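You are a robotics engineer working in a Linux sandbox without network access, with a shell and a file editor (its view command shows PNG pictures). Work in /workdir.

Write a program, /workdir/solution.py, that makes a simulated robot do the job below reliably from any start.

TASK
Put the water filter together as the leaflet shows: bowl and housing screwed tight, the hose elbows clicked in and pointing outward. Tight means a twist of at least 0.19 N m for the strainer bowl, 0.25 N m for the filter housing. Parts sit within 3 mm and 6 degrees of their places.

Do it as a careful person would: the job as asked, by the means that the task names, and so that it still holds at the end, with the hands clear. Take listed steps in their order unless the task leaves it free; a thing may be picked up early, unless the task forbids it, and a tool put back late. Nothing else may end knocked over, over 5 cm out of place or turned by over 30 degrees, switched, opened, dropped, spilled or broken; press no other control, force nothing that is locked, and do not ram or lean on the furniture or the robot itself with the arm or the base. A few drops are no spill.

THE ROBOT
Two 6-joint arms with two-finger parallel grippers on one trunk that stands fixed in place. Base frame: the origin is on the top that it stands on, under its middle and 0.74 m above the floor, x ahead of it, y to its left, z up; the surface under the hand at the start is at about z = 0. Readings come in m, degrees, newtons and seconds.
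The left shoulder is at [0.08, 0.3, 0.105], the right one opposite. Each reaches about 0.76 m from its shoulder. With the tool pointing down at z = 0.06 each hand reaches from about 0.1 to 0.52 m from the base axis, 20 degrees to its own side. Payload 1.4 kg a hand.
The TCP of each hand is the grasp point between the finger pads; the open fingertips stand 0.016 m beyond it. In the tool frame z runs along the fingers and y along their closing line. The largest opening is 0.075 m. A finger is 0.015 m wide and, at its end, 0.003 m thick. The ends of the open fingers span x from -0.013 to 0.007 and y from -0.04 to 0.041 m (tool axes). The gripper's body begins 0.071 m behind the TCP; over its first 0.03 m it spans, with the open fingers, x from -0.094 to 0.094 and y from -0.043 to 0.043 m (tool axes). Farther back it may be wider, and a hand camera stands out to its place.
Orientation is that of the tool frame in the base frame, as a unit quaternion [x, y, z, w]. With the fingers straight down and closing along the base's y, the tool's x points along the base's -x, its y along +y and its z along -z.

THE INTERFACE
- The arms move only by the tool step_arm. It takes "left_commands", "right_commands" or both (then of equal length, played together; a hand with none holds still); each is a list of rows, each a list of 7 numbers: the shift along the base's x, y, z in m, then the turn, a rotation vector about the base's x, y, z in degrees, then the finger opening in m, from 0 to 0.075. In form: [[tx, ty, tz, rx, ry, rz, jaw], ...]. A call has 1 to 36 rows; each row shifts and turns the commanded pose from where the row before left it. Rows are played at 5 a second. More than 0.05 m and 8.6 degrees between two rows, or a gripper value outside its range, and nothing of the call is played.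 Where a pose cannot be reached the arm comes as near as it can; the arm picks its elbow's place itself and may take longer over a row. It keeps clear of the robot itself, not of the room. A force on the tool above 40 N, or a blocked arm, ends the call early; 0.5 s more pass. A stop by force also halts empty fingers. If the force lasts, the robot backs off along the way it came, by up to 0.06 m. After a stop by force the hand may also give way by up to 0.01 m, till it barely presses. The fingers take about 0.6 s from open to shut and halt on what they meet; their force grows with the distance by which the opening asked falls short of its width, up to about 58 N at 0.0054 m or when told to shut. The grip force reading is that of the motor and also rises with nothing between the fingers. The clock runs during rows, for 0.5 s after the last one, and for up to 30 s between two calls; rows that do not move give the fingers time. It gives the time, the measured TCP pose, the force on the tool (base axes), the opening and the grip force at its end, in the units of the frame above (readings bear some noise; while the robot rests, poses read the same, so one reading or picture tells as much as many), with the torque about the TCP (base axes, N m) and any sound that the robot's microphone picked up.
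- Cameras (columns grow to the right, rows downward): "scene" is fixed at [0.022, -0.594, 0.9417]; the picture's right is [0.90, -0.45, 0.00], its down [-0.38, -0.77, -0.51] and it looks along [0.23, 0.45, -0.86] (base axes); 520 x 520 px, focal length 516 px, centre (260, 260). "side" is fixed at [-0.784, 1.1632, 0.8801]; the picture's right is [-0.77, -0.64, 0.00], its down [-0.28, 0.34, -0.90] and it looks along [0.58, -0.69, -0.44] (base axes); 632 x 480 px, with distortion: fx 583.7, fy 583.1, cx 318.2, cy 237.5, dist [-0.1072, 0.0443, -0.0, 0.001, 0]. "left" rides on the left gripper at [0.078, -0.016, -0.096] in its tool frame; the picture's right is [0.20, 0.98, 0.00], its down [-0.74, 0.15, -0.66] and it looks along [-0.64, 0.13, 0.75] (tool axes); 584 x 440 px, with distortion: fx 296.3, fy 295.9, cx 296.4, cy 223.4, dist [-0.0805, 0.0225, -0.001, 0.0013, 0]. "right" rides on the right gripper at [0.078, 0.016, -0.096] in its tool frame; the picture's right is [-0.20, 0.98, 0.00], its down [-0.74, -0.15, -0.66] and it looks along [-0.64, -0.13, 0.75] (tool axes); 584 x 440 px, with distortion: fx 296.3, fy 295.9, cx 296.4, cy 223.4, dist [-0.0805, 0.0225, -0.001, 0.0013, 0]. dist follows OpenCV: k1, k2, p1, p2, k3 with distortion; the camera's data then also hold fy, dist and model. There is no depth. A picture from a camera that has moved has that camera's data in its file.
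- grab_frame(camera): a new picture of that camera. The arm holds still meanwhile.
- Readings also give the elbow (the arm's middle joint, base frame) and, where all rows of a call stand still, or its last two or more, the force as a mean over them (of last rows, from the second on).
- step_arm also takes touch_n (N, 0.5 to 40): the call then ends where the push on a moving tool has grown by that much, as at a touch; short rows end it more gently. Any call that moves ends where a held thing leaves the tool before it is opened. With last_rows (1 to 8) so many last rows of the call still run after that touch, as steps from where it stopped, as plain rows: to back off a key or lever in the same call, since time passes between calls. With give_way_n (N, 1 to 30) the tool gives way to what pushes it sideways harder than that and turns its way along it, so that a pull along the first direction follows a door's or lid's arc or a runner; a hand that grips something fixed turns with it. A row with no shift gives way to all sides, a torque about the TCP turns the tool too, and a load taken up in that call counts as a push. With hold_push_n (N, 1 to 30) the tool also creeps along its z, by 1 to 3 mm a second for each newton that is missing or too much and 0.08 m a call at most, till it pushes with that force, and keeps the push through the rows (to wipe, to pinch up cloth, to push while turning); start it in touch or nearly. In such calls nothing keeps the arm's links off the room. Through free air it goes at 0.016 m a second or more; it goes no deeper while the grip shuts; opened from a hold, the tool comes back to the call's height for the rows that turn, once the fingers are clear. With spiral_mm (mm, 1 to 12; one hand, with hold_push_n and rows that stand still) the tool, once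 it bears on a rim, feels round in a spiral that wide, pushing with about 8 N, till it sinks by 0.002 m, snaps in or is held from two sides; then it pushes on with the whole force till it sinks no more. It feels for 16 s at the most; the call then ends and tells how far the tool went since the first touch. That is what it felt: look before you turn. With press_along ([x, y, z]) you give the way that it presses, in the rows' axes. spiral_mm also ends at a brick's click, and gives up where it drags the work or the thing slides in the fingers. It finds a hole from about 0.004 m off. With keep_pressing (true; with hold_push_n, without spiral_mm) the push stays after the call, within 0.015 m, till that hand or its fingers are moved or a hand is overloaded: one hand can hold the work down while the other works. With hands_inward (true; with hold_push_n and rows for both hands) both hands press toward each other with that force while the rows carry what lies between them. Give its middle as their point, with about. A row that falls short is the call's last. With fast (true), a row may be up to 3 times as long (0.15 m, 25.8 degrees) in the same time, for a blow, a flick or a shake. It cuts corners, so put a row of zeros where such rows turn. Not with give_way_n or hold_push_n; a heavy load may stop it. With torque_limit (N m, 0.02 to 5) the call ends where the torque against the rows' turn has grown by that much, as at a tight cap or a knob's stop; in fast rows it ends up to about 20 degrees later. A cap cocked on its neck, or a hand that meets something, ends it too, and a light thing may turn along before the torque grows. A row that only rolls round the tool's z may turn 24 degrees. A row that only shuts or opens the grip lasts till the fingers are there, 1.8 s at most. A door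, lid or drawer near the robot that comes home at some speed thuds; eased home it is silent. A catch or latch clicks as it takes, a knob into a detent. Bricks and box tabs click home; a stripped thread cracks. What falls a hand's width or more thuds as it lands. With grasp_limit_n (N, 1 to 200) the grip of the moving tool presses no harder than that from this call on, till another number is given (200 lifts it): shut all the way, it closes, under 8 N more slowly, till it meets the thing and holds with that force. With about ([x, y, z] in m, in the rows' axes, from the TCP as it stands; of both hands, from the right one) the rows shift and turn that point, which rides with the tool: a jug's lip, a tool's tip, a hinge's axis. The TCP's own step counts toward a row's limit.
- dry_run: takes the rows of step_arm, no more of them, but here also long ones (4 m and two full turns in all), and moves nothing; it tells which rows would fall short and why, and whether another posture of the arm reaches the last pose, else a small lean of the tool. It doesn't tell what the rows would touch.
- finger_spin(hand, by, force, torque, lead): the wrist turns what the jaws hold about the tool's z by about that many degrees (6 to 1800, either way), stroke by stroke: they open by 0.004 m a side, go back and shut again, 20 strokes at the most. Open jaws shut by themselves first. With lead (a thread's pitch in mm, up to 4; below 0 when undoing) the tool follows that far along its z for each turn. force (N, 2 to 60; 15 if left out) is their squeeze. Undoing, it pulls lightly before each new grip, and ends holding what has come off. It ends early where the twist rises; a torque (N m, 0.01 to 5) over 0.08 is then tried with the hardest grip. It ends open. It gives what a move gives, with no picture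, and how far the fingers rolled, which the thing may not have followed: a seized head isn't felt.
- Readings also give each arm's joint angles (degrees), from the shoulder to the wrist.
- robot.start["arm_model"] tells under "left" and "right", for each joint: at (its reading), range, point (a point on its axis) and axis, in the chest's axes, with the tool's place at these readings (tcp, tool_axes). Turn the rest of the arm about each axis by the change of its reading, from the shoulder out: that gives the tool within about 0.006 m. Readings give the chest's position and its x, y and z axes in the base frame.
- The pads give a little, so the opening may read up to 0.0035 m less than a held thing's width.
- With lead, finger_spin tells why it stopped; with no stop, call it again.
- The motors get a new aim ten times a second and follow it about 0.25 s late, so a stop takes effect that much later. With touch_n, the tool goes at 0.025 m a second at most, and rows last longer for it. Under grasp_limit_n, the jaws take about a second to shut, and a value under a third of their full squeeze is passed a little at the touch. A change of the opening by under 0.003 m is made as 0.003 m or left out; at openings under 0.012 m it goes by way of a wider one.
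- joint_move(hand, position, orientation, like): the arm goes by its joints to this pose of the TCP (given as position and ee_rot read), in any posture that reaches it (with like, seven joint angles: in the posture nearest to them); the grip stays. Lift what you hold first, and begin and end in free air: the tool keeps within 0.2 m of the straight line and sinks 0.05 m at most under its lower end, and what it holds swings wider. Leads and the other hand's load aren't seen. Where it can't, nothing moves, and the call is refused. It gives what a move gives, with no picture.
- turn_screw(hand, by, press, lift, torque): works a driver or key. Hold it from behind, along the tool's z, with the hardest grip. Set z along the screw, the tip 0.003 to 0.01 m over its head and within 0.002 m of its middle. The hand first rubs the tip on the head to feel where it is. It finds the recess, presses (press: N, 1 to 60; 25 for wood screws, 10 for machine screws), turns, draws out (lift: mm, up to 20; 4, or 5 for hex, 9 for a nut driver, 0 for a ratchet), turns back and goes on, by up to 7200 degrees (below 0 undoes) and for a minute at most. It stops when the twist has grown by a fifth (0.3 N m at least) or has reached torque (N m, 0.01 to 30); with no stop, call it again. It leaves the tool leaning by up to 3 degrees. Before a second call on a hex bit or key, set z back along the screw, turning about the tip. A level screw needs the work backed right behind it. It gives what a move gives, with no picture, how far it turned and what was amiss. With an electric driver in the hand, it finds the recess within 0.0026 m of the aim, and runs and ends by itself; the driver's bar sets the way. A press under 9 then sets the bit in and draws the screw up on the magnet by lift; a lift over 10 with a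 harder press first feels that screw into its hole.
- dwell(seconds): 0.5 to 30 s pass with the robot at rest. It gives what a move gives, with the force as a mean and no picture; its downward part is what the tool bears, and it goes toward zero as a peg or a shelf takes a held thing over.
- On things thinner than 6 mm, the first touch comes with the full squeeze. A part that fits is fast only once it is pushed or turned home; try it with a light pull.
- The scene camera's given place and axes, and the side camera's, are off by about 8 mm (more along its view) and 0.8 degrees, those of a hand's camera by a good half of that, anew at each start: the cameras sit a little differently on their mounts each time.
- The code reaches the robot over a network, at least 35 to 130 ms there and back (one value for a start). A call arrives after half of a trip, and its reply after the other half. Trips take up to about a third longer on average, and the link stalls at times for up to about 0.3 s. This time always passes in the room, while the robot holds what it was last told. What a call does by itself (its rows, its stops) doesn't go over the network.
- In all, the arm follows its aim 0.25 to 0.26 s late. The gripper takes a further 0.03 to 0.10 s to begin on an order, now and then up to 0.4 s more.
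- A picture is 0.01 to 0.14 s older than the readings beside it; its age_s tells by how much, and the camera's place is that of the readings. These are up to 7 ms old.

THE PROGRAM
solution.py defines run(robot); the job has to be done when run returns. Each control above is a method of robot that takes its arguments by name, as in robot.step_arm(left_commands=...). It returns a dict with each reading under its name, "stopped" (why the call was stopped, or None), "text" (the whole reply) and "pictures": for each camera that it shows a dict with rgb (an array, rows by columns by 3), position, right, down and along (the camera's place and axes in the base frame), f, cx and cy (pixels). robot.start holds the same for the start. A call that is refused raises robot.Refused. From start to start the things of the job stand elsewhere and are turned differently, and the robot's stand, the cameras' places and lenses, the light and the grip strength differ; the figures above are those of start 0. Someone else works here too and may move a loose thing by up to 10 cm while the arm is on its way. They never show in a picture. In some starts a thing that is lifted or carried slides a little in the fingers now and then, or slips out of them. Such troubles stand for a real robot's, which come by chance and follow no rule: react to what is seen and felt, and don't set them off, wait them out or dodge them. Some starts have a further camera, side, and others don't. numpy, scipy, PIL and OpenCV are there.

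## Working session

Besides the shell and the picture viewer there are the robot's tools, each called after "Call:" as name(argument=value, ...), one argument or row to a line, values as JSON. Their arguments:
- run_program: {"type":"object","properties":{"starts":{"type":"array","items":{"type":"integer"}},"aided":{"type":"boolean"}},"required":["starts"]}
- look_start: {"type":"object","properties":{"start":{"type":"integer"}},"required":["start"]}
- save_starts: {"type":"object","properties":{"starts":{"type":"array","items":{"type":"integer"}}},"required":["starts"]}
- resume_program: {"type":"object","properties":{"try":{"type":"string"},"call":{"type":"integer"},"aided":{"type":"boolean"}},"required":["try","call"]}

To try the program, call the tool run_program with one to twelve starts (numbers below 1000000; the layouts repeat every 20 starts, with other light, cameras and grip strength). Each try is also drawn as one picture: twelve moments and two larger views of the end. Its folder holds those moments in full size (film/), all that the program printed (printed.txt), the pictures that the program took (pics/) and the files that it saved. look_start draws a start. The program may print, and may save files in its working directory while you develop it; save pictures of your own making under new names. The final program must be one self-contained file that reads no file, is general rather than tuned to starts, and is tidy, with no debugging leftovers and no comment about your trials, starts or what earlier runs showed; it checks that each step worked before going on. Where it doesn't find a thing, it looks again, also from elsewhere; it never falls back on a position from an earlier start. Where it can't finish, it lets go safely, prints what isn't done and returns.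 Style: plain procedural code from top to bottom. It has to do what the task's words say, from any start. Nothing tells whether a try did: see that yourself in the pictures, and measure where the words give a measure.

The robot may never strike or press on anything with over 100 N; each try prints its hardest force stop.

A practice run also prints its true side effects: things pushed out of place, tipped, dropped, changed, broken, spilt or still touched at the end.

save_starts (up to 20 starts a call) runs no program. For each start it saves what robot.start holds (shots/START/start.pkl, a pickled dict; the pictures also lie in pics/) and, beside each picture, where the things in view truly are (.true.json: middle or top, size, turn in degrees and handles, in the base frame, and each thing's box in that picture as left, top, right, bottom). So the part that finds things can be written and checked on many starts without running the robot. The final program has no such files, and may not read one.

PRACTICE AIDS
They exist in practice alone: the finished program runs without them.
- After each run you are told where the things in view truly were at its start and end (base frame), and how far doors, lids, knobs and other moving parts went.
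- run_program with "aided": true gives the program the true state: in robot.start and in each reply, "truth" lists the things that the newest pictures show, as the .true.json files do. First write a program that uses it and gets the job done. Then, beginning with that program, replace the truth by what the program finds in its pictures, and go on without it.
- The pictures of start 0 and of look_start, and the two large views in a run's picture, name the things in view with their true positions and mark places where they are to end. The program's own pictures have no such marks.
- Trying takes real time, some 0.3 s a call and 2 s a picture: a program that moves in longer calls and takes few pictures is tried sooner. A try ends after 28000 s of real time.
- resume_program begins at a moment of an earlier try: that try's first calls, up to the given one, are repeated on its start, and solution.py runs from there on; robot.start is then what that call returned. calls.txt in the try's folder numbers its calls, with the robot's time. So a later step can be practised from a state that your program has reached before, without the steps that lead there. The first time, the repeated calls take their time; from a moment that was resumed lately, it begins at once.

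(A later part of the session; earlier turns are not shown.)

```bash
cd /workdir/dev; cat src/50_head.py src/55_parts.py
```

```text
# ---------------------------------------------------------------- the filter head
# Its frame lies on the bench under its middle, with x from IN to OUT.

HEAD_TOP = 0.042
PORT = {"green elbow": -0.124, "orange elbow": 0.124}
# x, radius and top of the threaded boss; radius and top of its spigot; radius of the spigot's dark bore
SMALL_BOSS = (-0.048, 0.019, 0.054, 0.009, 0.064, 0.0056)
LARGE_BOSS = (0.045, 0.023, 0.058, 0.006, 0.068, 0.0026)
BOARD = box((-0.172, -0.06, 0), (0.172, 0.06, 0.012))
HEAD_BODY = box((-0.148, -0.036, 0), (0.148, 0.036, HEAD_TOP))
BOSSES = [solid for x, r, top, rs, tip, _ in (SMALL_BOSS, LARGE_BOSS)
          for solid in (tube(r, HEAD_TOP, top, x), tube(rs, top, tip, x))]


def head_outline(eye):
    flat, raised = [], []
    for x, tone in ((PORT["green elbow"], GREEN), (PORT["orange elbow"], RED)):
        flat += [circle(x, 0, HEAD_TOP, 0.014, tone, 40), circle(x, 0, HEAD_TOP, 0.0067, -np.array(tone), 20)]
    for x, _, top, radius, tip, bore in (SMALL_BOSS, LARGE_BOSS):
        foot = circle(x, 0, top, radius, LIGHT)
        raised += [circle(x, 0, tip, bore, DARK, 20), foot[facing(foot, eye) > 0.2],
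                   flanks(x, 0, top + 0.001, tip - 0.003, radius, WHITE, eye, 4)]
    rounding = 0.003
    for out, across, length in (((1, 0, 0), 0.148, 0.028), ((-1, 0, 0), 0.148, 0.028),
                                ((0, 1, 0), 0.036, 0.14), ((0, -1, 0), 0.036, 0.14)):
        out = np.array(out, float)
        along = np.cross(UP, out)
        far = eye @ out < across
        middle = out * (across - rounding) + UP * (HEAD_TOP - rounding if far else 0.012 + rounding)
        normal = unit(np.cross(along, eye - middle))
        normal *= np.sign(normal @ out)
        middle = middle + normal * rounding
        flat.append(segment(middle - along * length, middle + along * length, normal, GREY, int(length / 0.0045)))
    screws = np.vstack([circle(x, y, 0.012, 0.0041, GREY, 10) for x in (-0.159, 0.159) for y in (-0.048, 0.048)])
    flat = np.vstack(flat + [screws[~hidden(screws[:, :3], eye, [HEAD_BODY], 2 * MM)]])
    return np.vstack([flat[~hidden(flat[:, :3], eye, BOSSES, 2 * MM)]] + raised)


def head_marks(view):
    """What may be the head's coloured rings and white spigots: a list of each,
    with the pixel, the place along the head and the height."""
    light, red, blue = colours(view)
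    grey = (blue > 0.25) & (red < -0.05) & (light < -0.1)
    rings, spigots = [], []
    for name, mask in (("green elbow", (red < -0.55) & (blue < 0.6)), ("orange elbow", (red > 0.25) & (blue < 0.1)),
                       ("spigot", (blue > 0.2) & (red > -0.35) & (light > -0.1))):
        for patch in blobs(mask & ~view["mask"], 20)[:20]:
            rim = cv2.convexHull(patch)[:, 0].astype(float)
            middle = (rim.max(0) + rim.min(0)) / 2
            size = np.ptp(on_level(view, rim, HEAD_TOP), axis=0)[:2]
            if size.max() > 0.045 or lookup(grey, middle + 1.4 * (rim - middle), False).mean() < 0.5:
                continue
            if name == "spigot":
                spigots += [(middle, boss[0], boss[4] - 0.004) for boss in (SMALL_BOSS, LARGE_BOSS)]
            elif size.min() > 0.019:
                rings.append((middle, PORT[name], HEAD_TOP))
    return rings, spigots


def head_guesses(view):
    """The poses that pairs of marks give for the head, those from marks far apart first."""
    eye = camera_of(view)[:3, 3]
    rings, spigots = head_marks(view)
    guesses = []
    for k, (pixel, x, z) in enumerate(rings):
        for other_pixel, other_x, other_z in rings[:k] + spigots:
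            a, b = on_level(view, pixel, z)[0], on_level(view, other_pixel, other_z)[0]
            scale = abs(other_x - x) / (norm((b - a)[:2]) + 1e-6)
            if 0.8 < scale < 1.25:
                R = axes(UP, (b - a) * (other_x - x))
                guesses.append((-abs(other_x - x), frame(R, eye + scale * (a - eye) - R @ [x, 0, z])))
    return [pose for _, pose in sorted(guesses, key=lambda guess: guess[0])[:4]]


def sight_head(view, screens=(), sure=True):
    """Measures the head in a view and keeps that for the calibration. Returns the
    measured pose in the camera's axes, or None."""
    camera = camera_of(view)
    starts = [] if sure else [(pose, spread(15 * MM, 5 * DEG), (12, 9, 6, 4, 2, 2)) for pose in head_guesses(view)]
    if "head" in things:
        starts.append((things["head"], spread(4 * MM, 1.5 * DEG), (7, 4, 2, 2)))
    for start, prior, reaches in starts:
        pose, info, share, count = fit_pose(start, prior, head_outline, [(view, camera, screens, 0)], reaches)
        if share > 0.72 and count > 80:
            seen = inv(camera) @ pose
            things.setdefault("head", frame(axes(UP, pose[:3, 0]), pose[:3, 3] * [1, 1, 0]))
            job["sightings"].append(dict(hand=view["hand"], q=view["q"], drift=view["drift"], seen=seen, info=info,
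                                         share=share, count=count))
            return seen
    return None


def calibrate():
    """Fits both arms' errors and the head's place to all sightings of the head."""
    offset = {"left": 3, "right": 33}
    for _ in range(3):
        x = np.r_[0, 0, 0, arms["left"]["error"], arms["right"]["error"]]
        H = np.diag(1 / np.r_[1, 1, 1, ERROR_SPREAD, ERROR_SPREAD] ** 2)
        g = H @ (np.r_[0, 0, 0, ERROR_USUAL, ERROR_USUAL] - x)
        for s in job["sightings"]:
            def misfit(error):
                return difference(s["seen"], inv(camera_of(s, error)) @ things["head"])
            error = arms[s["hand"]]["error"]
            r = misfit(error)
            if "slope" not in s or abs(error - s["at"]).max() > DEG:
                s["at"], s["slope"] = error, np.array([misfit(error + 1e-6 * e) - r for e in np.eye(30)]).T / 1e-6
            J = np.zeros((6, 63))
            J[0, 0] = J[1, 1] = J[5, 2] = 1
            J[:, offset[s["hand"]]:offset[s["hand"]] + 30] = s["slope"]
            joints = s["slope"][:, ZERO] * 0.05 * DEG
            W = s["info"] @ np.linalg.inv(np.eye(6) + (joints @ joints.T + np.diag([0.15 * MM] * 3 + [0.04 * DEG] * 3) ** 2) @ s["info"])
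            s["misfit"], s["chi"] = r, r @ W @ r
            W = W / (1 + s["chi"] / 30) if s.get("fitted") else W
            s["fitted"] = True
            H += J.T @ W @ J
            g -= J.T @ W @ r
        step = np.linalg.solve(H, g)
        things["head"] = things["head"] @ shift(step[0], step[1]) @ turned(Z, step[2])
        for hand, arm in arms.items():
            arm["error"] = arm["error"] + step[offset[hand]:offset[hand] + 30]


# ---------------------------------------------------------------- the parts and what else is on the bench
# A part's frame lies in the end that goes down, with z along its axis; an elbow's spout points along x.

GAUZE, BOWL, RING, CARTRIDGE, HOUSING = "gauze strainer", "strainer bowl", "seal ring", "filter cartridge", "filter housing"
ELBOWS = tuple(PORT)
BLOCK, REST, LEAFLET = "elbow block", "seal rest", "leaflet"
PARTS = (GAUZE, BOWL, RING, CARTRIDGE, HOUSING) + ELBOWS
SIZE = {GAUZE: (0.013, 0.04), BOWL: (0.024, 0.058), RING: (0.0285, 0.004), CARTRIDGE: (0.019, 0.08), HOUSING: (0.0285, 0.098)}
STEM, SPOUT = 0.019, shift(z=0.0364) @ turned(Y, 90 * DEG)
ELBOW = [tube(0.0102, STEM, 0.047), tube(0.006, 0, STEM)] + placed(SPOUT, [tube(0.0056, 0, 0.0377)])
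FACE = turned(X, -26.4 * DEG)
SOLIDS = {name: [tube(radius, 0, height)] for name, (radius, height) in SIZE.items()} | dict.fromkeys(ELBOWS, ELBOW) | {
    "head": [BOARD, HEAD_BODY] + BOSSES,
    BLOCK: [box((-0.07, -0.03, 0), (0.07, 0.03, 0.026))],
    REST: [box((-0.04, -0.035, 0), (0.04, 0.035, 0.008)), box((-0.007, -0.035, 0), (0.007, 0.035, 0.018))],
    LEAFLET: placed(FACE, [box((-0.21, 0, 0), (0.21, 0.06, 0.3))]) + [box((-0.21, 0.07, 0), (0.21, 0.2, 0.14))]}
MIDDLE = {name: solids[0][1][:3, 3] for name, solids in SOLIDS.items()} | dict.fromkeys(ELBOWS, np.array([0.007, 0, 0.029]))
MIDDLE[LEAFLET] = np.zeros(3)


def capped_outline(name, cap, body, bore, cap_tone, body_tone, eye):
    """A round part with a cap of another colour on each end."""
    radius, height = SIZE[name]
    rows = [unhidden(lathe([(radius, z), (radius, z + cap)], cap_tone, eye, 0.002), eye,
                     [tube(body - 0.0015, cap + MM, height - cap - MM), tube(radius, height - cap - z, height - z)])
            for z in (0, height - cap)]
    rows.append(unhidden(flanks(0, 0, cap + MM, height - cap - MM, body, body_tone, eye, 12), eye,
                         [tube(radius - MM, z, z + cap - MM) for z in (0, height - cap + MM)]))
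    if bore and abs(unit(eye - MIDDLE[name])[2]) > 0.35:
        rows.append(circle(0, 0, height * (eye[2] > height / 2), bore, DARK, 24))
    return np.vstack(rows)


def elbow_outline(tone, eye):
    body, stem, spout = ELBOW
    barbs = lathe([(-0.0053, 0.014), (0.0053, 0.0347), (0.0047, 0.0377)], tone, apply(inv(SPOUT), eye), 0.002)
    return np.vstack([
        unhidden(lathe([(0.0101, STEM), (0.0101, 0.045), (0.0083, 0.0468)], tone, eye, 0.002), eye, [stem, spout]),
        unhidden(lathe([(0.0046, 0), (0.006, 0.0014), (-0.006, STEM)], WHITE, eye, 0.002), eye, [body, spout]),
        unhidden(moved(SPOUT, barbs), eye, [body, stem])])


def outline_of(name):
    """The function that gives a thing's outline as seen from an eye in its own frame."""
    def outline(eye):
        if name in ELBOWS:
            return elbow_outline(GREEN if name == ELBOWS[0] else RED, eye)
        if name == GAUZE:
            return capped_outline(name, 0.003, 0.0123, 0.0092, WHITE, GREY, eye)
        if name == CARTRIDGE:
            return capped_outline(name, 0.005, 0.0182, 0, DARK, WHITE, eye)
        if name == BOWL:
            return lathe([(0.0213, 0.0007), (0.0213, 0.0573)], GREY, eye)
        if name == HOUSING:
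            rows = lathe([(0.0285, 0), (0.0285, 0.0938), (0.0245, 0.098)], BLUE, eye)
            return np.vstack([rows, circle(0, 0, 0, 0.0235, DARK)]) if unit(eye)[2] < -0.25 else rows
        if name == RING:
            bore = np.vstack([circle(0, 0, z, 0.0234, GREEN, 48) for z in (0, 0.004)])
            bore[:, 6:9] *= -1
            bore[:, 9:] *= -1
            return np.vstack([lathe([(0.0285, 0), (0.0285, 0.004)], RED, eye),
                              bore[(facing(bore, eye) < 0) == ((bore[:, 2] > 0.002) == (eye[2] > 0.002))]])
        if name == BLOCK:
            return np.vstack([box_outline(SOLIDS[name][0], WOODY, eye, 0.005)]
                             + [circle(x, 0, 0.026, 0.0066, DARK, 16) for x in (-0.035, 0.035)])
        if name == REST:
            return np.vstack([unhidden(box_outline(SOLIDS[name][0], WOODY, eye, 0.003), eye, SOLIDS[name][1:])]
                             + [segment((x, -0.015, 0.018), (x, 0.015, 0.018), (np.sign(x), 0, 0), LIGHT, 14)
                                for x in (-0.0067, 0.0067)])
        return moved(FACE, np.vstack([segment((-0.21, 0, 0), (0.21, 0, 0), -UP, GREY, 50)]
                                     + [segment((x, 0, 0), (x, 0, 0.12), (np.sign(x), 0, 0), WHITE, 16) for x in (-0.21, 0.21)]))
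    return outline


def ways_to_rest(name):
    """The poses in which a thing can stay on the bench, about its middle, each with
    the range of turns in which it looks different."""
    if name in ELBOWS:
        lying = [shift(z=0.0092) @ turned(Y, 7.5 * DEG) @ turned(X, a * DEG) @ shift(*-MIDDLE[name]) for a in (-90, 90)]
        return [(pose, 360) for pose in lying + [shift(-MIDDLE[name][0])]]
    if name in SIZE and name != RING:
        radius, height = SIZE[name]
        lying = shift(z=radius) @ turned(Y, 90 * DEG) @ shift(z=-height / 2)
        if name == HOUSING:
            return [(lying, 360), (shift(), 1), (shift(z=height) @ turned(X, math.pi), 1)]
        return [(lying, 180), (shift(), 1)]
    return {RING: [(shift(z=0.018), 1), (shift(), 1)], LEAFLET: [(turned(Z, -150 * DEG), 120)]}.get(name, [(shift(), 180)])


def colour_mask(name, view):
    """The pixels that have the thing's colour."""
    light, red, blue = colours(view)
    if name == ELBOWS[0]:
        return (red < -0.5) & (blue < 0.6)
    if name == ELBOWS[1]:
        return (red > 0.36) & (red + 0.8 * blue < 0.75)
    if name == RING:
        return (red > 0.45) & (red + 0.8 * blue > 0.7)
    if name == HOUSING:
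        return blue > 0.85
    if name in (BLOCK, REST):
        return (red > 0.06) & (red < 0.36) & (blue < -0.12)
    if name == LEAFLET:
        return (blue > 0.25) & (blue < 0.8) & (light > -0.45)
    return (blue > 0.18) & (blue < 0.8) & (red > -0.55) & (red < 0.05)


def world_spread(name, pose, place, turn):
    """An information matrix from standard deviations of a thing's middle and turn in the bench's axes."""
    R = pose[:3, :3]
    J = np.block([[R, R @ np.cross(np.eye(3), MIDDLE[name]).T], [np.zeros((3, 3)), R]])
    return J.T @ spread(place, turn) @ J


def middle_of(name):
    return apply(things[name], MIDDLE[name])
```

```bash
cd /workdir/dev; cat src/58_space.py src/60_look.py
```

```text
# ---------------------------------------------------------------- moving without bumping

BENCH = box((-0.5, -1.5, -0.5), (1.5, 1.5, 0))
ROOM_TO_SPARE = 0.015
TRAVEL_HEIGHT = 0.09
PARKED = np.radians([30, -20, 12, -8, 0, 0])
JOINT_REACH = np.array([0.35, 0.35, 0.3, 0.22, 0.16, 0.11])


def solids_of(without=()):
    """The solids of all known things, held ones too."""
    for hand, arm in arms.items():
        if arm["load"]:
            things[arm["load"]] = tool_now(hand) @ arm["in hand"]
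    return [solid for name, pose in things.items() if name not in without for solid in placed(pose, SOLIDS[name])]


def fixed_solids():
    return MAST + [solid for hand in arms for solid in placed(base_of(hand), PEDESTAL)]


def obstacles(hand, without=()):
    """All that this arm must keep clear of, with room for what has not been found yet."""
    solids = [BENCH] + fixed_solids() + arm_solids(OTHER[hand]) + solids_of((*without, arms[hand]["load"]))
    if LEAFLET not in things:
        solids += placed(shift(0.43) @ turned(Z, -90 * DEG) @ FACE, [box((-0.45, 0, -0.1), (0.45, 0.4, 0.3))])
    if job["unknown"]:
        solids.append(box((0.1, -0.7, 0), (0.8, 0.7, job["unknown"])))
    return solids


def clearance(hand, q, gap, solids, load=None, cap=0.02):
    """For each row of joint angles, how far the arm, the hand and the points of its
    load stay from the solids and from the upper arm."""
    frames = true_links(hand, q, 0.0, arms[hand]["error"])
    tool = frames[-1]
    groups = [(tool, finger_points(side, gap), 0.0) for side in (-1, 1)]
    groups += [(tool, GRIPPER_POINTS, 0.003), (tool, skin(camera_solids(hand), 0.015), 0.006), (frames[4], LIMB_POINTS[4], 0.005)]
    groups += [] if load is None else [(tool, load, 0.0)]
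    own = [nearness(inv(frames[1]) @ poses, points, LIMBS[1], cap + pad) - pad for poses, points, pad in groups]
    groups += [(frames[k], LIMB_POINTS[k], 0.008) for k in (2, 3)] + [(frames[1], UPPER_ARM_POINTS, 0.008)]
    return np.min(own + [nearness(poses, points, solids, cap + pad) - pad for poses, points, pad in groups], 0)


def load_points(hand):
    arm = arms[hand]
    return skin(placed(arm["in hand"], SOLIDS[arm["load"]]), 0.012) if arm["load"] else None


def route(hand, goal):
    """Joint angles to pass on a clear way to the goal, the goal last; None if there is no
    way. Away from its ends the way keeps its distance and stays above the loose parts."""
    arm, random = arms[hand], job["random"]
    solids, load, gap = obstacles(hand), load_points(hand), max(arm["gap"], arm["jaw"])
    hanging = np.vstack([finger_corners(side, gap).reshape(-1, 3) for side in (-1, 1)] + [skin(camera_solids(hand), 1)]
                        + ([] if load is None else [load]))

    def room(q):
        return np.c_[clearance(hand, q, gap, solids, load), apply(tool_at(hand, q), hanging)[..., 2].min(1)]

    ends = np.array([arm["aim"], goal])
    at_ends = room(ends)

    def clear(q):
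        away = norm((q[:, None] - ends) * JOINT_REACH)[..., None]
        needed = np.minimum((at_ends + np.maximum(away - 0.01, 0) * [0.1, 0.35]).min(1), [ROOM_TO_SPARE, TRAVEL_HEIGHT])
        return np.all(room(q) > needed - [0.001, 0.006], 1)

    def leg_is_clear(a, b):
        return clear(np.linspace(a, b, int(norm((b - a) * JOINT_REACH) / 0.008) + 3)).all()

    if leg_is_clear(*ends):
        return [goal]
    for count in (60, 200):
        tools = tool_at(hand, ends)
        raised = joints_for(hand, np.array([shift(*(UP * up - back * T[:3, 2])) @ T for T in tools
                                            for up in (0, 0.03, 0.06, 0.1) for back in (0, 0.03, 0.06) if up + back]))
        mixed = ends[0] + (ends[1] - ends[0]) * np.clip(random.uniform(-0.3, 1.3, (count, 1)), 0, 1)
        mixed[:, 1:] += (PARKED[1:] - mixed[:, 1:]) * random.uniform(0, 1, (count, 1)) * (random.random((count, 5)) < 0.8)
        nodes = np.vstack([raised, np.clip(mixed + random.normal(0, count / 1200, (count, 6)), LOW + 0.06, HIGH - 0.06)])
        nodes = nodes[joint_margin(nodes) > 2 * DEG]
        nodes = np.vstack([ends, nodes[clear(nodes)]])
        cost = norm((nodes[:, None] - nodes) * JOINT_REACH) + 0.04
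        cost[0, 1] = cost[1, 0] = np.inf
        checked = set()
        for _ in range(2 * count):
            before = dijkstra(cost, indices=0, return_predecessors=True)[1]
            if before[1] < 0:
                break
            way = [1]
            while way[0] != 0:
                way.insert(0, before[way[0]])
            for a, b in zip(way, way[1:]):
                if (a, b) not in checked and not leg_is_clear(nodes[a], nodes[b]):
                    cost[a, b] = cost[b, a] = np.inf
                    break
                checked.add((a, b))
            else:
                return list(nodes[way[1:]])
    return None


def go(hand, goal):
    """Takes the arm to these joint angles by a clear way. Tells whether it got there."""
    arm = arms[hand]
    stops = route(hand, goal)
    if stops is None:
        return False
    path = [q for a, b in zip([arm["aim"]] + stops, stops) for q in joint_line(hand, a, b)]
    return not play(hand, path, rest=3)["cut"]


def park(hand):
    s = SIDE[hand]
    goal = PARKED * [s, 1, 1, 1, s, s]
    return abs(arms[hand]["aim"] - goal).max() < 2 * DEG or go(hand, goal)


# ---------------------------------------------------------------- choosing where to look from

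CELLS = np.array([[x, y, 0.02] for x in np.arange(0.07, 0.68, 0.03) for y in np.arange(-0.6, 0.61, 0.03)])


def in_sight(view, cameras, points, reach):
    """Which points fall in the free field of a camera at each of these poses."""
    local = apply(inv(cameras), points)
    return (local[..., 2] > 0.06) & (norm(local) < reach) & ~lookup(view["mask"], pixels(view, local), True)


def screens_for(hand, without=()):
    """The solids that may stand between this hand's camera and something else."""
    return solids_of(without) + fixed_solids() + arm_solids(OTHER[hand])


def view_options(hand, points, weights, aims, distances, slopes, bonus, without):
    """Clear places for this hand's camera, as (merit, hand, joint angles), best first."""
    arm, random, count = arms[hand], job["random"], 4000
    slope, around = np.radians(random.uniform(*slopes, count)), random.uniform(-math.pi, math.pi, count)
    way = np.c_[np.cos(slope) * np.cos(around), np.cos(slope) * np.sin(around), -np.sin(slope)]
    ray = np.c_[random.uniform(-0.45, 0.45, count), random.uniform(-0.5, -0.2, count), np.ones(count)]
    distance = random.uniform(*distances, count)
    cameras = (frame(axes(way, UP), aims[random.integers(len(aims), size=count)] - way * distance[:, None])
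               @ turned(Z, random.uniform(-math.pi, math.pi, count)) @ inv(frame(axes(ray, (1, 0, 0)))))
    q = joints_for(hand, cameras @ inv(mount_of(hand)))
    keep = np.flatnonzero(joint_margin(q) > 3 * DEG)[:700]
    solids = obstacles(hand)
    keep = keep[clearance(hand, q[keep], 0.0, solids) > ROOM_TO_SPARE]
    q, cameras, eyes = q[keep], cameras[keep], cameras[keep, :3, 3]
    view = dict(arm["lens"], hand=hand, gap=0.0)
    view["mask"] = hand_mask(view, 14)
    seen = in_sight(view, cameras, points, distances[1] + 0.1)
    merit = bonus(hand, q, eyes) - 0.5 * (distance[keep] - distances[0]) - 0.1 * norm((q - arm["aim"]) * JOINT_REACH)
    best = np.argsort(-(seen @ weights + merit))[:60]
    shares = (seen[best] & ~hidden(points, eyes[best, None], screens_for(hand, without), 2 * MM)) @ weights
    return [(share + merit[k], hand, q[k]) for share, k in zip(shares, best) if share > 0]


def look_at(hands, points, distances, slopes=(35, 80), weights=None, aims=None, bonus=None, without=()):
    """Takes one of the cameras to where it sees most of the points, with distances and slopes
    of its line of sight in these ranges. Returns the view, or None."""
    weights = np.full(len(points), 1 / len(points)) if weights is None else weights
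    aims = points.mean(0)[None] if aims is None else aims
    options = [option for hand in hands for option in
               view_options(hand, points, weights, aims, distances, slopes, bonus or (lambda *_: 0.0), without)]
    for _, hand, q in sorted(options, key=lambda option: -option[0])[:4]:
        arms[hand]["jaw"] = 0.0
        if go(hand, q):
            return snap(hand)
    return None


def from_another_side(target, views, worth=0.6):
    """A bonus for eyes that look at the target across the lines of sight of these views."""
    def bonus(hand, q, eyes):
        sines = [norm(np.cross(unit(eyes - target), unit(camera_of(view)[:3, 3] - target))) for view in views]
        return worth * np.min(sines, 0) if views else 0.0
    return bonus


def free_hands():
    return [hand for hand, arm in arms.items() if not arm["load"]]


def look_further(unseen):
    """A view of as much as may be of the bench's cells that still have weight; these then lose it."""
    if unseen.sum() < 1e-6:
        return None
    aims = CELLS[job["random"].choice(len(CELLS), 200, p=unseen / unseen.sum())]
    view = look_at(free_hands(), CELLS, (0.22, 0.32), (40, 85), unseen / min(unseen.sum(), 150 * unseen.max()), aims)
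    if view is not None:
        view["cells"] = in_sight(dict(view, mask=hand_mask(view, 20)), camera_of(view), CELLS, 0.42)
        view["cells"] &= ~hidden(CELLS, camera_of(view)[:3, 3], screens_for(view["hand"]))
        unseen[view["cells"]] = 0
    return view


# ---------------------------------------------------------------- finding things

def extent_of(name):
    return 0.45 if name == LEAFLET else 2 * max(max(half) for _, _, half in SOLIDS[name]) + 0.01 * (name in ELBOWS)


def sight_of(view, name):
    """A view with what fit_pose needs to look for this thing in it."""
    without = (RING, REST) if name in (RING, REST) else (name,)
    return view, camera_of(view), screens_for(view["hand"], without), 1.5


def seeds_of(name, view):
    """Places on the bench where patches of the thing's colour lie that no known thing explains."""
    uv = np.argwhere((colour_mask(name, view) & ~view["mask"])[::3, ::3])[:, ::-1] * 3
    if len(uv) < 4:
        return []
    eye, height = camera_of(view)[:3, 3], 0.0 if name == LEAFLET else min(extent_of(name) / 3, 0.025)
    places = on_level(view, uv, height)
    keep = (abs(places[:, :2] - [0.37, 0]) < [0.36, 0.66]).all(1) & (norm(places - eye) < 0.5)
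    unlike = ("head", BLOCK, REST) if name in ELBOWS + (RING, HOUSING) else (RING,) if name == REST else ()
    screens = screens_for(view["hand"], (name, *unlike))
    keep[keep] = ~hidden(places[keep], eye, screens, 3 * MM)
    mask = np.zeros(view["mask"][::3, ::3].shape, bool)
    mask[uv[keep, 1] // 3, uv[keep, 0] // 3] = True
    seeds = []
    for patch in blobs(mask, 4)[:5]:
        places = on_level(view, 3 * patch, height)
        nearest = places[np.argmin(norm(places - eye))]
        seed = nearest if name == LEAFLET else np.median(places, 0)
        area = len(patch) * (3 * norm(seed - eye) / view["f"]) ** 2
        if area > 0.05 * extent_of(name) ** 2 * (0.3 if name == LEAFLET else 1):
            seeds.append((len(patch), seed))
    return seeds


def spot(name, view, seed, count=3):
    """The resting poses about the seed whose outlines match the picture best, with their scores."""
    camera, outline, extent = camera_of(view), outline_of(name), extent_of(name)
    back, step = inv(camera), min(extent / 14, 0.012)
    grid = np.arange(-0.6 * extent, 0.601 * extent, step)
    shifts = np.array([[x, y, 0] for x in grid for y in grid])
    coarse = step * view["f"] / norm(seed - camera[:3, 3])
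    logs = cv2.GaussianBlur(np.log(view["rgb"].astype(np.float32) + 12), (0, 0), 0.3 * coarse + 0.3)
    logs[view["mask"]] = np.nan
    found = []
    for rest, turns in ways_to_rest(name):
        for turn in np.radians(np.arange(0, turns, 4 if name == LEAFLET else 10)):
            pose = shift(seed[0], seed[1]) @ turned(Z, turn) @ rest
            rows = outline(apply(inv(pose), camera[:3, 3]))
            rows = rows[::len(rows) // 70 + 1]
            across = project_edges(view, back @ pose, rows)[1] * (0.45 * coarse + 0.5)
            uv = pixels(view, apply(back @ pose, rows[:, :3]) + (shifts @ back[:3, :3].T)[:, None])
            contrast = np.nan_to_num(((lookup(logs, uv - across, np.nan) - lookup(logs, uv + across, np.nan)) * rows[:, 9:]).sum(-1))
            scores = (contrast / (abs(contrast) + 0.15)).mean(1)
            found.append((scores.max(), shift(*shifts[scores.argmax()]) @ pose))
    best = []
    for score, pose in sorted(found, key=lambda x: -x[0]):
        if all(norm(difference(pose, other)[3:]) > 35 * DEG or name == RING for _, other in best):
            best.append((score, pose))
    return best[:count]


def best_views(name, place, views, count=3):
    """The views that show this place best."""
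    radius = 0.1 if name == LEAFLET else extent_of(name) / 2
    points = place + radius * np.array([[0, 0, 0], [1, 0, 0], [-1, 0, 0], [0, 1, 0], [0, -1, 0], [0, 0, 0.5]])
    merits = []
    for view in views:
        camera = camera_of(view)
        seen = in_sight(view, camera, points, 0.5)
        if seen.sum() > 2:
            seen &= ~hidden(points + 0.01 * UP, camera[:3, 3], screens_for(view["hand"], (name, RING, REST)))
        merits.append(seen.mean() - 1.5 * norm(place - camera[:3, 3]) if seen.sum() > 2 else -9)
    return [views[k] for k in np.argsort(merits)[::-1][:count] if merits[k] > -9]


def fit_thing(name, pose, views, reaches=(12, 8, 5, 3, 2)):
    """Fits a thing that rests about at pose to the views. Returns the share of edges that fit, and the pose."""
    tilt = 12 * DEG if name in ELBOWS else 3 * DEG if name in PARTS and name != BOWL else 0.3 * DEG
    rise = 6 * MM if name in PARTS and name != BOWL else 0.5 * MM
    prior = world_spread(name, pose, (0.01, 0.01, rise), (tilt, tilt, 12 * DEG))
    if name in SIZE:
        prior[5, 5] += 1e6
    pose, _, share, count = fit_pose(pose, prior, outline_of(name), [sight_of(view, name) for view in views], reaches,
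                                     2.0 if name in (BOWL, LEAFLET) else 1.1)
    return share * min(count / 60, 1), pose


def coloured_share(name, pose, views):
    """How much of what the thing would cover in the views has its colour."""
    points = apply(pose, skin(SOLIDS[name][:1], extent_of(name) / 10))
    shares = [lookup(colour_mask(name, view), uv[~lookup(view["mask"], uv, True)], False)
              for view in views for uv in [pixels(view, apply(inv(camera_of(view)), points))]]
    return np.concatenate(shares + [[0]]).mean()


def find_in(name, fresh, views):
    """The best match for a thing that shows in the fresh views, checked in all views:
    the share of edges that fit, the pose, and how many views see it."""
    places = []
    for _, seed in sorted((seed for view in fresh for seed in seeds_of(name, view)), key=lambda seed: -seed[0]):
        if all(norm(seed - place) > 0.5 * extent_of(name) for place in places):
            places.append(seed)
    best = (0.0, None, 0)
    for place in places[:6]:
        near = best_views(name, place, views, 2)
        for score, pose in sorted((x for view in near for x in spot(name, view, place)), key=lambda x: -x[0])[:5]:
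            checks = best_views(name, apply(pose, MIDDLE[name]), views) if score > 0.12 else []
            if checks:
                share, pose = fit_thing(name, pose, checks)
                if share > best[0] and coloured_share(name, pose, checks) > 0.3:
                    best = (share, pose, len(checks))
    return best
```

```bash
cd /workdir/dev; cat build.py x/debug.py x/e5.py ld.py gfit.py t1.py t8.py t9.py; ls ../runs
```

```text
import glob,sys
def lib(upto='89'): return ''.join(open(f).read() for f in sorted(glob.glob('/workdir/dev/src/*.py')) if f.split('/')[-1][:2]<=upto)
if __name__=='__main__':
    if len(sys.argv)>1: s=lib()+open('/workdir/dev/x/debug.py').read()+open('/workdir/dev/x/'+sys.argv[1]+'.py').read()
    else: s=lib('99').rstrip()+'\n'
    compile(s,'solution.py','exec');open('/workdir/solution.py','w').write(s)
import pickle,time,copy,traceback
np.set_printoptions(precision=4,suppress=True,linewidth=170)
DBG={'views':[],'calls':[],'truth':{}}
def _state(): return copy.deepcopy(dict(arms={h:{k:v for k,v in a.items() if k not in('lens','fingers')} for h,a in arms.items()},things=things))
def _truth(r):
    t=r.get('truth')
    if t: DBG['truth']=t
_snap=snap
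def snap(hand):
    v=_snap(hand)
    d={k:x for k,x in v.items() if k not in('rgb','mask','border')};d['state']=_state();d['truth']=DBG['truth'];d['call']=len(DBG['calls'])
    v['n']=len(DBG['views']);DBG['views'].append(d);return v
class Spy:
    def __init__(s,robot): s._r=robot;s.start=robot.start;s.Refused=robot.Refused;_truth(robot.start)
    def __getattr__(s,name):
        def f(**kw):
            r=getattr(s._r,name)(**kw);_truth(r)
            DBG['calls'].append((name,kw,{k:v for k,v in r.items() if k not in('pictures','truth')}))
            if name!='dry_run' and (r['stopped'] or 'out of reach' in r['text']): print('   [call',len(DBG['calls']),name,'stopped:',r['stopped'],[l for l in r['text'].split('\n') if 'out of reach' in l],']')
            return r
        return f
def dump():
    DBG['end']=_state();DBG['sightings']=job.get('sightings')
    pickle.dump(DBG,open('dbg.pkl','wb'))
def mm(x): return (np.asarray(x)*1000).round(1)
def dg(x): return np.degrees(x).round(1)
def tool_pose(p,yaw=0,tilt=0,roll=0): return shift(*p)@turned(Z,np.radians(yaw))@turned(Y,-np.radians(tilt))@turned(Z,np.radians(roll))@np.diag([-1.,1,-1,1])
GP=np.array([[0,.04,.016],[0,-.04,.016],[0.094,.043,-.071],[0.094,-.043,-.071],[-0.094,.06,-.071],[-0.094,-.06,-.071],[0,.08,-.06],[0,-.08,-.06],[-0.044,0,-0.17]])
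def path_ok(h,a0,a1,zmin,xmax,avoid=None):
    P=apply(tool_at(h,a0+(a1-a0)*np.linspace(0,1,16)[:,None]),GP)
    if avoid is not None and norm(P[...,None,:]-avoid).min()<0.1: return False
    return P[...,2].min()>zmin and (P[...,0]-np.clip(P[...,2],0,0.27)*0.3).max()<xmax
def look(h,tgt,n,dist,down,zmin=0.105,xmax=0.45,avoid=None,head=False,rows=(-0.45,-0.2)):
    rng=job['random'];s=SIDE[h];k=tries=0;dirs=[]
    while k<n and tries<40000:
        tries+=1
        T=tool_pose([0,0,0],rng.uniform(-120,100)*s,rng.uniform(-20,120),rng.uniform(-170,170));C=T@mount_of(h)
        d=C[:3,:3]@unit([rng.uniform(-.2,.2),rng.uniform(*rows),1])
        if not down[0]<-d[2]<down[1]: continue
        if any(angle(d,e)<0.6*(1-tries/20000) for e in dirs): continue
        T[:3,3]=tgt-d*rng.uniform(*dist)-C[:3,3]
        q=joints_for(h,T)
        if joint_margin(q)<4*DEG or not path_ok(h,arms[h]['aim'],q,zmin,xmax,avoid) or q[0]*s<-1.4: continue
        try: swing(h,q,rest=3)
        except job['robot'].Refused as e: print('refused',str(e)[:80]);continue
        v=snap(h);k+=1;dirs.append(d)
        if head and sight_head(v,sure=False) is not None: calibrate()
    print(h,'looked',k,len(DBG['views']))
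def truth(name): return [t for t in DBG['truth0'] if t['name']==name]
def run(robot):
  try:
    set_up(Spy(robot));rng=job['random']
    DBG['truth0']=robot.start['truth'];print(type(DBG['truth0']),str(DBG['truth0'])[:300])
    park={h:np.radians([25*SIDE[h],-10,5,-10,0,0]) for h in SIDE}
    for h in SIDE: swing(h,park[h])
    for h in SIDE:
        s=SIDE[h]
        swing(h,np.radians([25*s,-25,22,-5,0,0]))
        for j in (0.075,0.05,0.025,0.008,0.0):
            set_jaw(h,j);snap(h)
        for q in [(-35,-25,22,-5,0,0),(-35,0,-3,-5,0,35)]:
            swing(h,np.radians(q)*[s,1,1,1,s,s],rest=3)
            if sight_head(snap(h),sure=False) is not None: calibrate()
        swing(h,np.radians([-30*s,-5,0,-10,0,0]))
        look(h,apply(things['head'],[0,0,0.04]),12,(0.17,0.3),(0.6,1),head=True,xmax=0.43)
        swing(h,np.radians([-30*s,-5,0,-10,0,0]));swing(h,park[h])
    look('right',np.array([0.271,-0.29,0.02]),6,(0.13,0.17),(0.4,1),zmin=0.05)
    swing('right',park['right'])
    look('right',np.array([0.502,-0.279,0.03]),6,(0.15,0.2),(0.4,1),zmin=0.07,xmax=0.55)
    swing('right',park['right'])
    look('left',np.array([0.26,0.431,0.01]),6,(0.12,0.15),(0.4,1),zmin=0.04)
    swing('left',park['left'])
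    for roll,jaw in ((0,0.075),(90,0.075),(-90,0.02)):
        set_jaw('left',jaw)
        swing('left',np.radians([-40,-8,3,-8,0,roll]),rest=3)
        F=true_links('left',arms['left']['q'],0,arms['left']['error']);T=F[-1]
        avoid=np.vstack([apply(T,GP),F[3][:3,3],F[2][:3,3],(F[3][:3,3]+F[2][:3,3])/2])
        look('right',apply(T,[-0.02,0,-0.09]),7,(0.24,0.36),(-0.5,0.8),avoid=avoid,rows=(-0.35,-0.25))
        swing('right',park['right'])
  finally: dump()
import sys,glob,pickle,os,json
sys.path.insert(0,'/workdir/dev')
import build
exec(build.lib())
np.set_printoptions(precision=4,suppress=True,linewidth=170)
def mm(x): return (np.asarray(x)*1000).round(1)
def dg(x): return np.degrees(x).round(1)
def load(run,state='end'):
    run=glob.glob(f'/workdir/runs/{run}*')[0] if not run.startswith('/') else run
    D=pickle.load(open(run+'/dbg.pkl','rb'))
    fs=sorted([f for f in glob.glob(run+'/pics/*.png') if not os.path.basename(f).startswith('000_')],key=lambda f:int(os.path.basename(f).split('_')[0]))
    V=D['views'];assert len(fs)==len(V),(len(fs),len(V))
    restore(D['end'])
    for i,(f,v) in enumerate(zip(fs,V)):
        v['file']=f;v['n']=i;v['rgb']=cv2.imread(f)[:,:,::-1].copy()
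        b=np.ones(v['rgb'].shape[:2],bool);b[4:-4,4:-4]=False;v['border']=b
        v['mask']=hand_mask(v)
    return D,V
def restore(s):
    import copy
    s=copy.deepcopy(s);arms.clear();arms.update(s['arms']);things.clear();things.update(s['things'])
    for a in arms.values(): a.setdefault('fingers',[])
    job.setdefault('sightings',[]);job.setdefault('random',np.random.default_rng(0))
def sheet(ims,cols,out='/tmp/a.png',scale=1.0):
    ims=[cv2.resize(i,None,fx=scale,fy=scale,interpolation=cv2.INTER_AREA if scale<1 else cv2.INTER_CUBIC) if scale!=1 else i for i in ims]
    h=max(i.shape[0] for i in ims);w=max(i.shape[1] for i in ims);cols=min(cols,len(ims))
    W=np.zeros((h*((len(ims)+cols-1)//cols),w*cols,3),np.uint8)
    for j,i in enumerate(ims): W[(j//cols)*h:(j//cols)*h+i.shape[0],(j%cols)*w:(j%cols)*w+i.shape[1]]=i
    cv2.imwrite(out,W[...,::-1])
def draw_fit(view,seen,outline,zoom=2,screens=(),size=None,masked=True,rot=True):
    rows=outline(inv(seen)[:3,3]);P=apply(seen,rows[:,:3]);uv=pixels(view,P)
    keep=(P[:,2]>0.03)&~lookup(view['mask'] if masked else view['border'],uv,True)&~hidden(P,np.zeros(3),screens,MM)
    off,_,_,good,_=match_edges(view,seen,outline,2,screens);uv=uv[keep]
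    im=cv2.resize(view['rgb'],None,fx=zoom,fy=zoom,interpolation=cv2.INTER_CUBIC)
    for p,o,g in zip(uv,off,good):
        cv2.circle(im,tuple(np.rint((p+.5)*zoom-.5).astype(int)),1,(0,255,255) if g and abs(o)<0.9 else (255,0,255) if g else (255,255,0),-1)
    if size and len(uv):
        c=(uv.max(0)+uv.min(0))/2*zoom;w,h=size;im=cv2.getRectSubPix(im,(w,h),tuple(map(float,np.rint(c)+.5)))
    return im[::-1,::-1] if rot else im
def draw_pts(im,view,P,col=(255,0,255),zoom=1,cam=None):
    Yc=apply(inv(camera_of(view) if cam is None else cam),P);uv=pixels(view,Yc)[(Yc[:,2]>0.02)&(norm(Yc[:,:2])<1.45*Yc[:,2])]
    for p in uv: cv2.circle(im,tuple(np.rint((p+.5)*zoom-.5).astype(int)),0 if zoom==1 else 1,col,-1)
exec(open('/workdir/dev/ld.py').read())
def geo_fit(sets,model,g,free,prior,reaches=(8,5,3,2,2)):
    """sets: list of [pose, views]; model(g)->outline"""
    for it in range(4):
        for S in sets:
            S[0],_,sh,n=fit_pose(S[0],prior,model(g),[(v,v['C'],(),0.5) for v in S[1]],reaches if it==0 else (3,2));S[2:]=[sh,n]
        A=[];b=[]
        for pose,vs,*_ in sets:
            Js=[];rs=[];Gs=[]
            for v in vs:
                seen=inv(v['C'])@pose;eye=inv(seen)[:3,3];rows=model(g)(eye)
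                P=apply(seen,rows[:,:3]);keep=(P[:,2]>0.03)&~lookup(v['mask'],pixels(v,P),True)
                off,sl,_,good,_=match_edges(v,seen,model(g),3 if it<2 else 2)
                if not len(off): continue
                G=[]
                for k in free:
                    r2=model(dict(g,**{k:g[k]+1e-8}))(eye)
                    G.append((sl[:,:3]*(r2[keep,:3]-rows[keep,:3])).sum(1)/1e-8 if len(r2)==len(rows) else np.zeros(len(off)))
                w=good/np.sqrt(1+(off/0.8)**2);Js.append(sl*w[:,None]);rs.append(off*w);Gs.append(np.array(G).T*w[:,None])
            J,r,G=np.vstack(Js),np.concatenate(rs),np.vstack(Gs);K=np.linalg.inv(J.T@J+prior)
            A.append(G.T@G-G.T@J@K@J.T@G);b.append(G.T@r-G.T@J@K@J.T@r)
        d=np.linalg.solve(sum(A)+np.eye(len(free))*1e6,sum(b))
        for k,x in zip(free,d): g[k]+=x
    print({k:round(float(g[k])*1000,2) for k in free},[(round(S[2],2),S[3]) for S in sets])
    return g
def seen_in(V,p,maxd=0.3):
    L=[]
    for v in V:
        v['C']=camera_of(v);P=apply(inv(v['C']),p)
        if P[2]>0.05 and norm(P)<maxd and not lookup(v['mask'],pixels(v,P)[None],True)[0]: L.append((norm(P),v))
    return [v for d,v in sorted(L,key=lambda x:x[0])]
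def truth_of(st,name): return [t for t in {(t['name'],tuple(t['centre'])):t for f in glob.glob(f'/workdir/shots/{st%20}/pics/*.true.json') for t in json.load(open(f))['things']}.values() if t['name']==name]
TN={GAUZE:GAUZE,BOWL:BOWL,RING:RING,CARTRIDGE:CARTRIDGE,HOUSING:HOUSING,ELBOWS[0]:'hose elbow',ELBOWS[1]:'hose elbow',BLOCK:BLOCK,REST:REST,LEAFLET:'filter leaflet'}
def off_truth(st,name,pose):
    c=apply(pose,{LEAFLET:[0,.096,.133],REST:[0,0,.009],**dict.fromkeys(ELBOWS,[.0135,0,.0235])}.get(name,MIDDLE[name]))
    return min((c-t['centre'] for t in truth_of(st,TN[name])),key=norm,default=np.zeros(3))
exec(open('/workdir/dev/ld.py').read())
import time
out={}
for st in (0,2,3,8,12):
    D,V=load(f'007_start{st}')
    things.clear();job['sightings']=[]
    for a in arms.values(): a['error']=ERROR_USUAL
    L=[];t=time.time()
    for v in V:
        if v['gap']>0.003: continue
        r,s=head_marks(v);g=head_guesses(v);x=sight_head(v,sure=False)
        if x is not None: calibrate();S=job['sightings'][-1];S['n']=v['n']
        L.append(f"{v['n']}:{len(r)}{len(s)//2}{len(g)}"+(f"[{S['share']:.2f},{S['count']}]" if x is not None else '-'))
    print(st,round(time.time()-t,1),' '.join(L))
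    print([(s['n'],round(s['chi'])) for s in job['sightings'] if s['chi']>15])
    out[st]=dict(arms={h:dict(a) for h,a in arms.items()},things=dict(things),sightings=job['sightings'])
pickle.dump(out,open('/workdir/dev/cal007.pkl','wb'))
exec(open('/workdir/dev/gfit.py').read())
import time
C=pickle.load(open('cal007.pkl','rb'))
for st in (0,2,3,8,12):
    D,V=load(f'007_start{st}');restore(C[st]);V=[v for v in V if v['gap']<0.003];L=[]
    for v in V: v['mask']=hand_mask(v)
    for h in SIDE: arms[h].update(q=np.radians([60*SIDE[h],-40,20,-5,0,0]),load=None)
    for name in (LEAFLET,HOUSING,RING,REST,BLOCK)+ELBOWS+(CARTRIDGE,GAUZE,BOWL):
        t=time.time();sh,pose,n=find_in(name,V,V)
        if pose is not None and sh>0.4: things[name]=pose
        L.append(f"{name[-7:]} {sh:.2f}/{n} {np.rint(off_truth(st,name,pose)*1000).astype(int) if pose is not None else None} {time.time()-t:.0f}s")
    print(st,' | '.join(L))
exec(open('/workdir/dev/gfit.py').read())
C=pickle.load(open('cal007.pkl','rb'));ims=[]
for st in (0,2,3,8,12):
    D,V=load(f'007_start{st}');restore(C[st]);V=[v for v in V if v['gap']<0.003]
    for v in V: v['mask']=hand_mask(v)
    for h in SIDE: arms[h].update(q=np.radians([60*SIDE[h],-40,20,-5,0,0]),load=None)
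    p=np.array(truth_of(st,RING)[0]['centre']);vs=best_views(RING,p,V,4);L=[]
    for v in vs:
        uv=pixels(v,apply(inv(camera_of(v)),p)).astype(int);c=np.dstack(colours(v))[max(uv[1]-50,0):uv[1]+50,max(uv[0]-50,0):uv[0]+50].reshape(-1,3)
        L.append(np.median(c[np.argsort(-c[:,1])[:200]],0).round(2))
    print(st,'ring',*L, [arms[h]['wood'].round(2) for h in SIDE])
    sh,pose,n=find_in(ELBOWS[1],V,V);L=[]
    for v in best_views(RING,pose[:3,3],V,4): L.append(np.median(lookup(np.dstack(colours(v)),pixels(v,apply(inv(camera_of(v))@pose,[[0,0,z] for z in(.028,.033,.038)])),0),0).round(2))
    print(st,'orange',*L)
    if st in(2,3,8):
      for name in (GAUZE,CARTRIDGE):
        p=np.array(truth_of(st,name)[0]['centre']);v=best_views(name,p,V,1)
        if v:
            v=v[0];im=v['rgb'].copy();m=colour_mask(name,v);im[cv2.morphologyEx(m.astype(np.uint8),cv2.MORPH_GRADIENT,np.ones((2,2)))>0]=(255,0,255)
            for n,s in seeds_of(name,v): cv2.circle(im,tuple(pixels(v,apply(inv(camera_of(v)),s)).astype(int)),5,(0,255,0),2)
            ims.append(im[::-1,::-1]);print('  ',name,[(round(s,2),mm(apply(T,MIDDLE[name])-p)) for s,T in spot(name,v,p)])
sheet(ims,3)
002_start0
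003_start9
004_start0
005_start0
005_start20
006_start0
007_start0
007_start12
007_start2
007_start3
007_start8
008_start0
```

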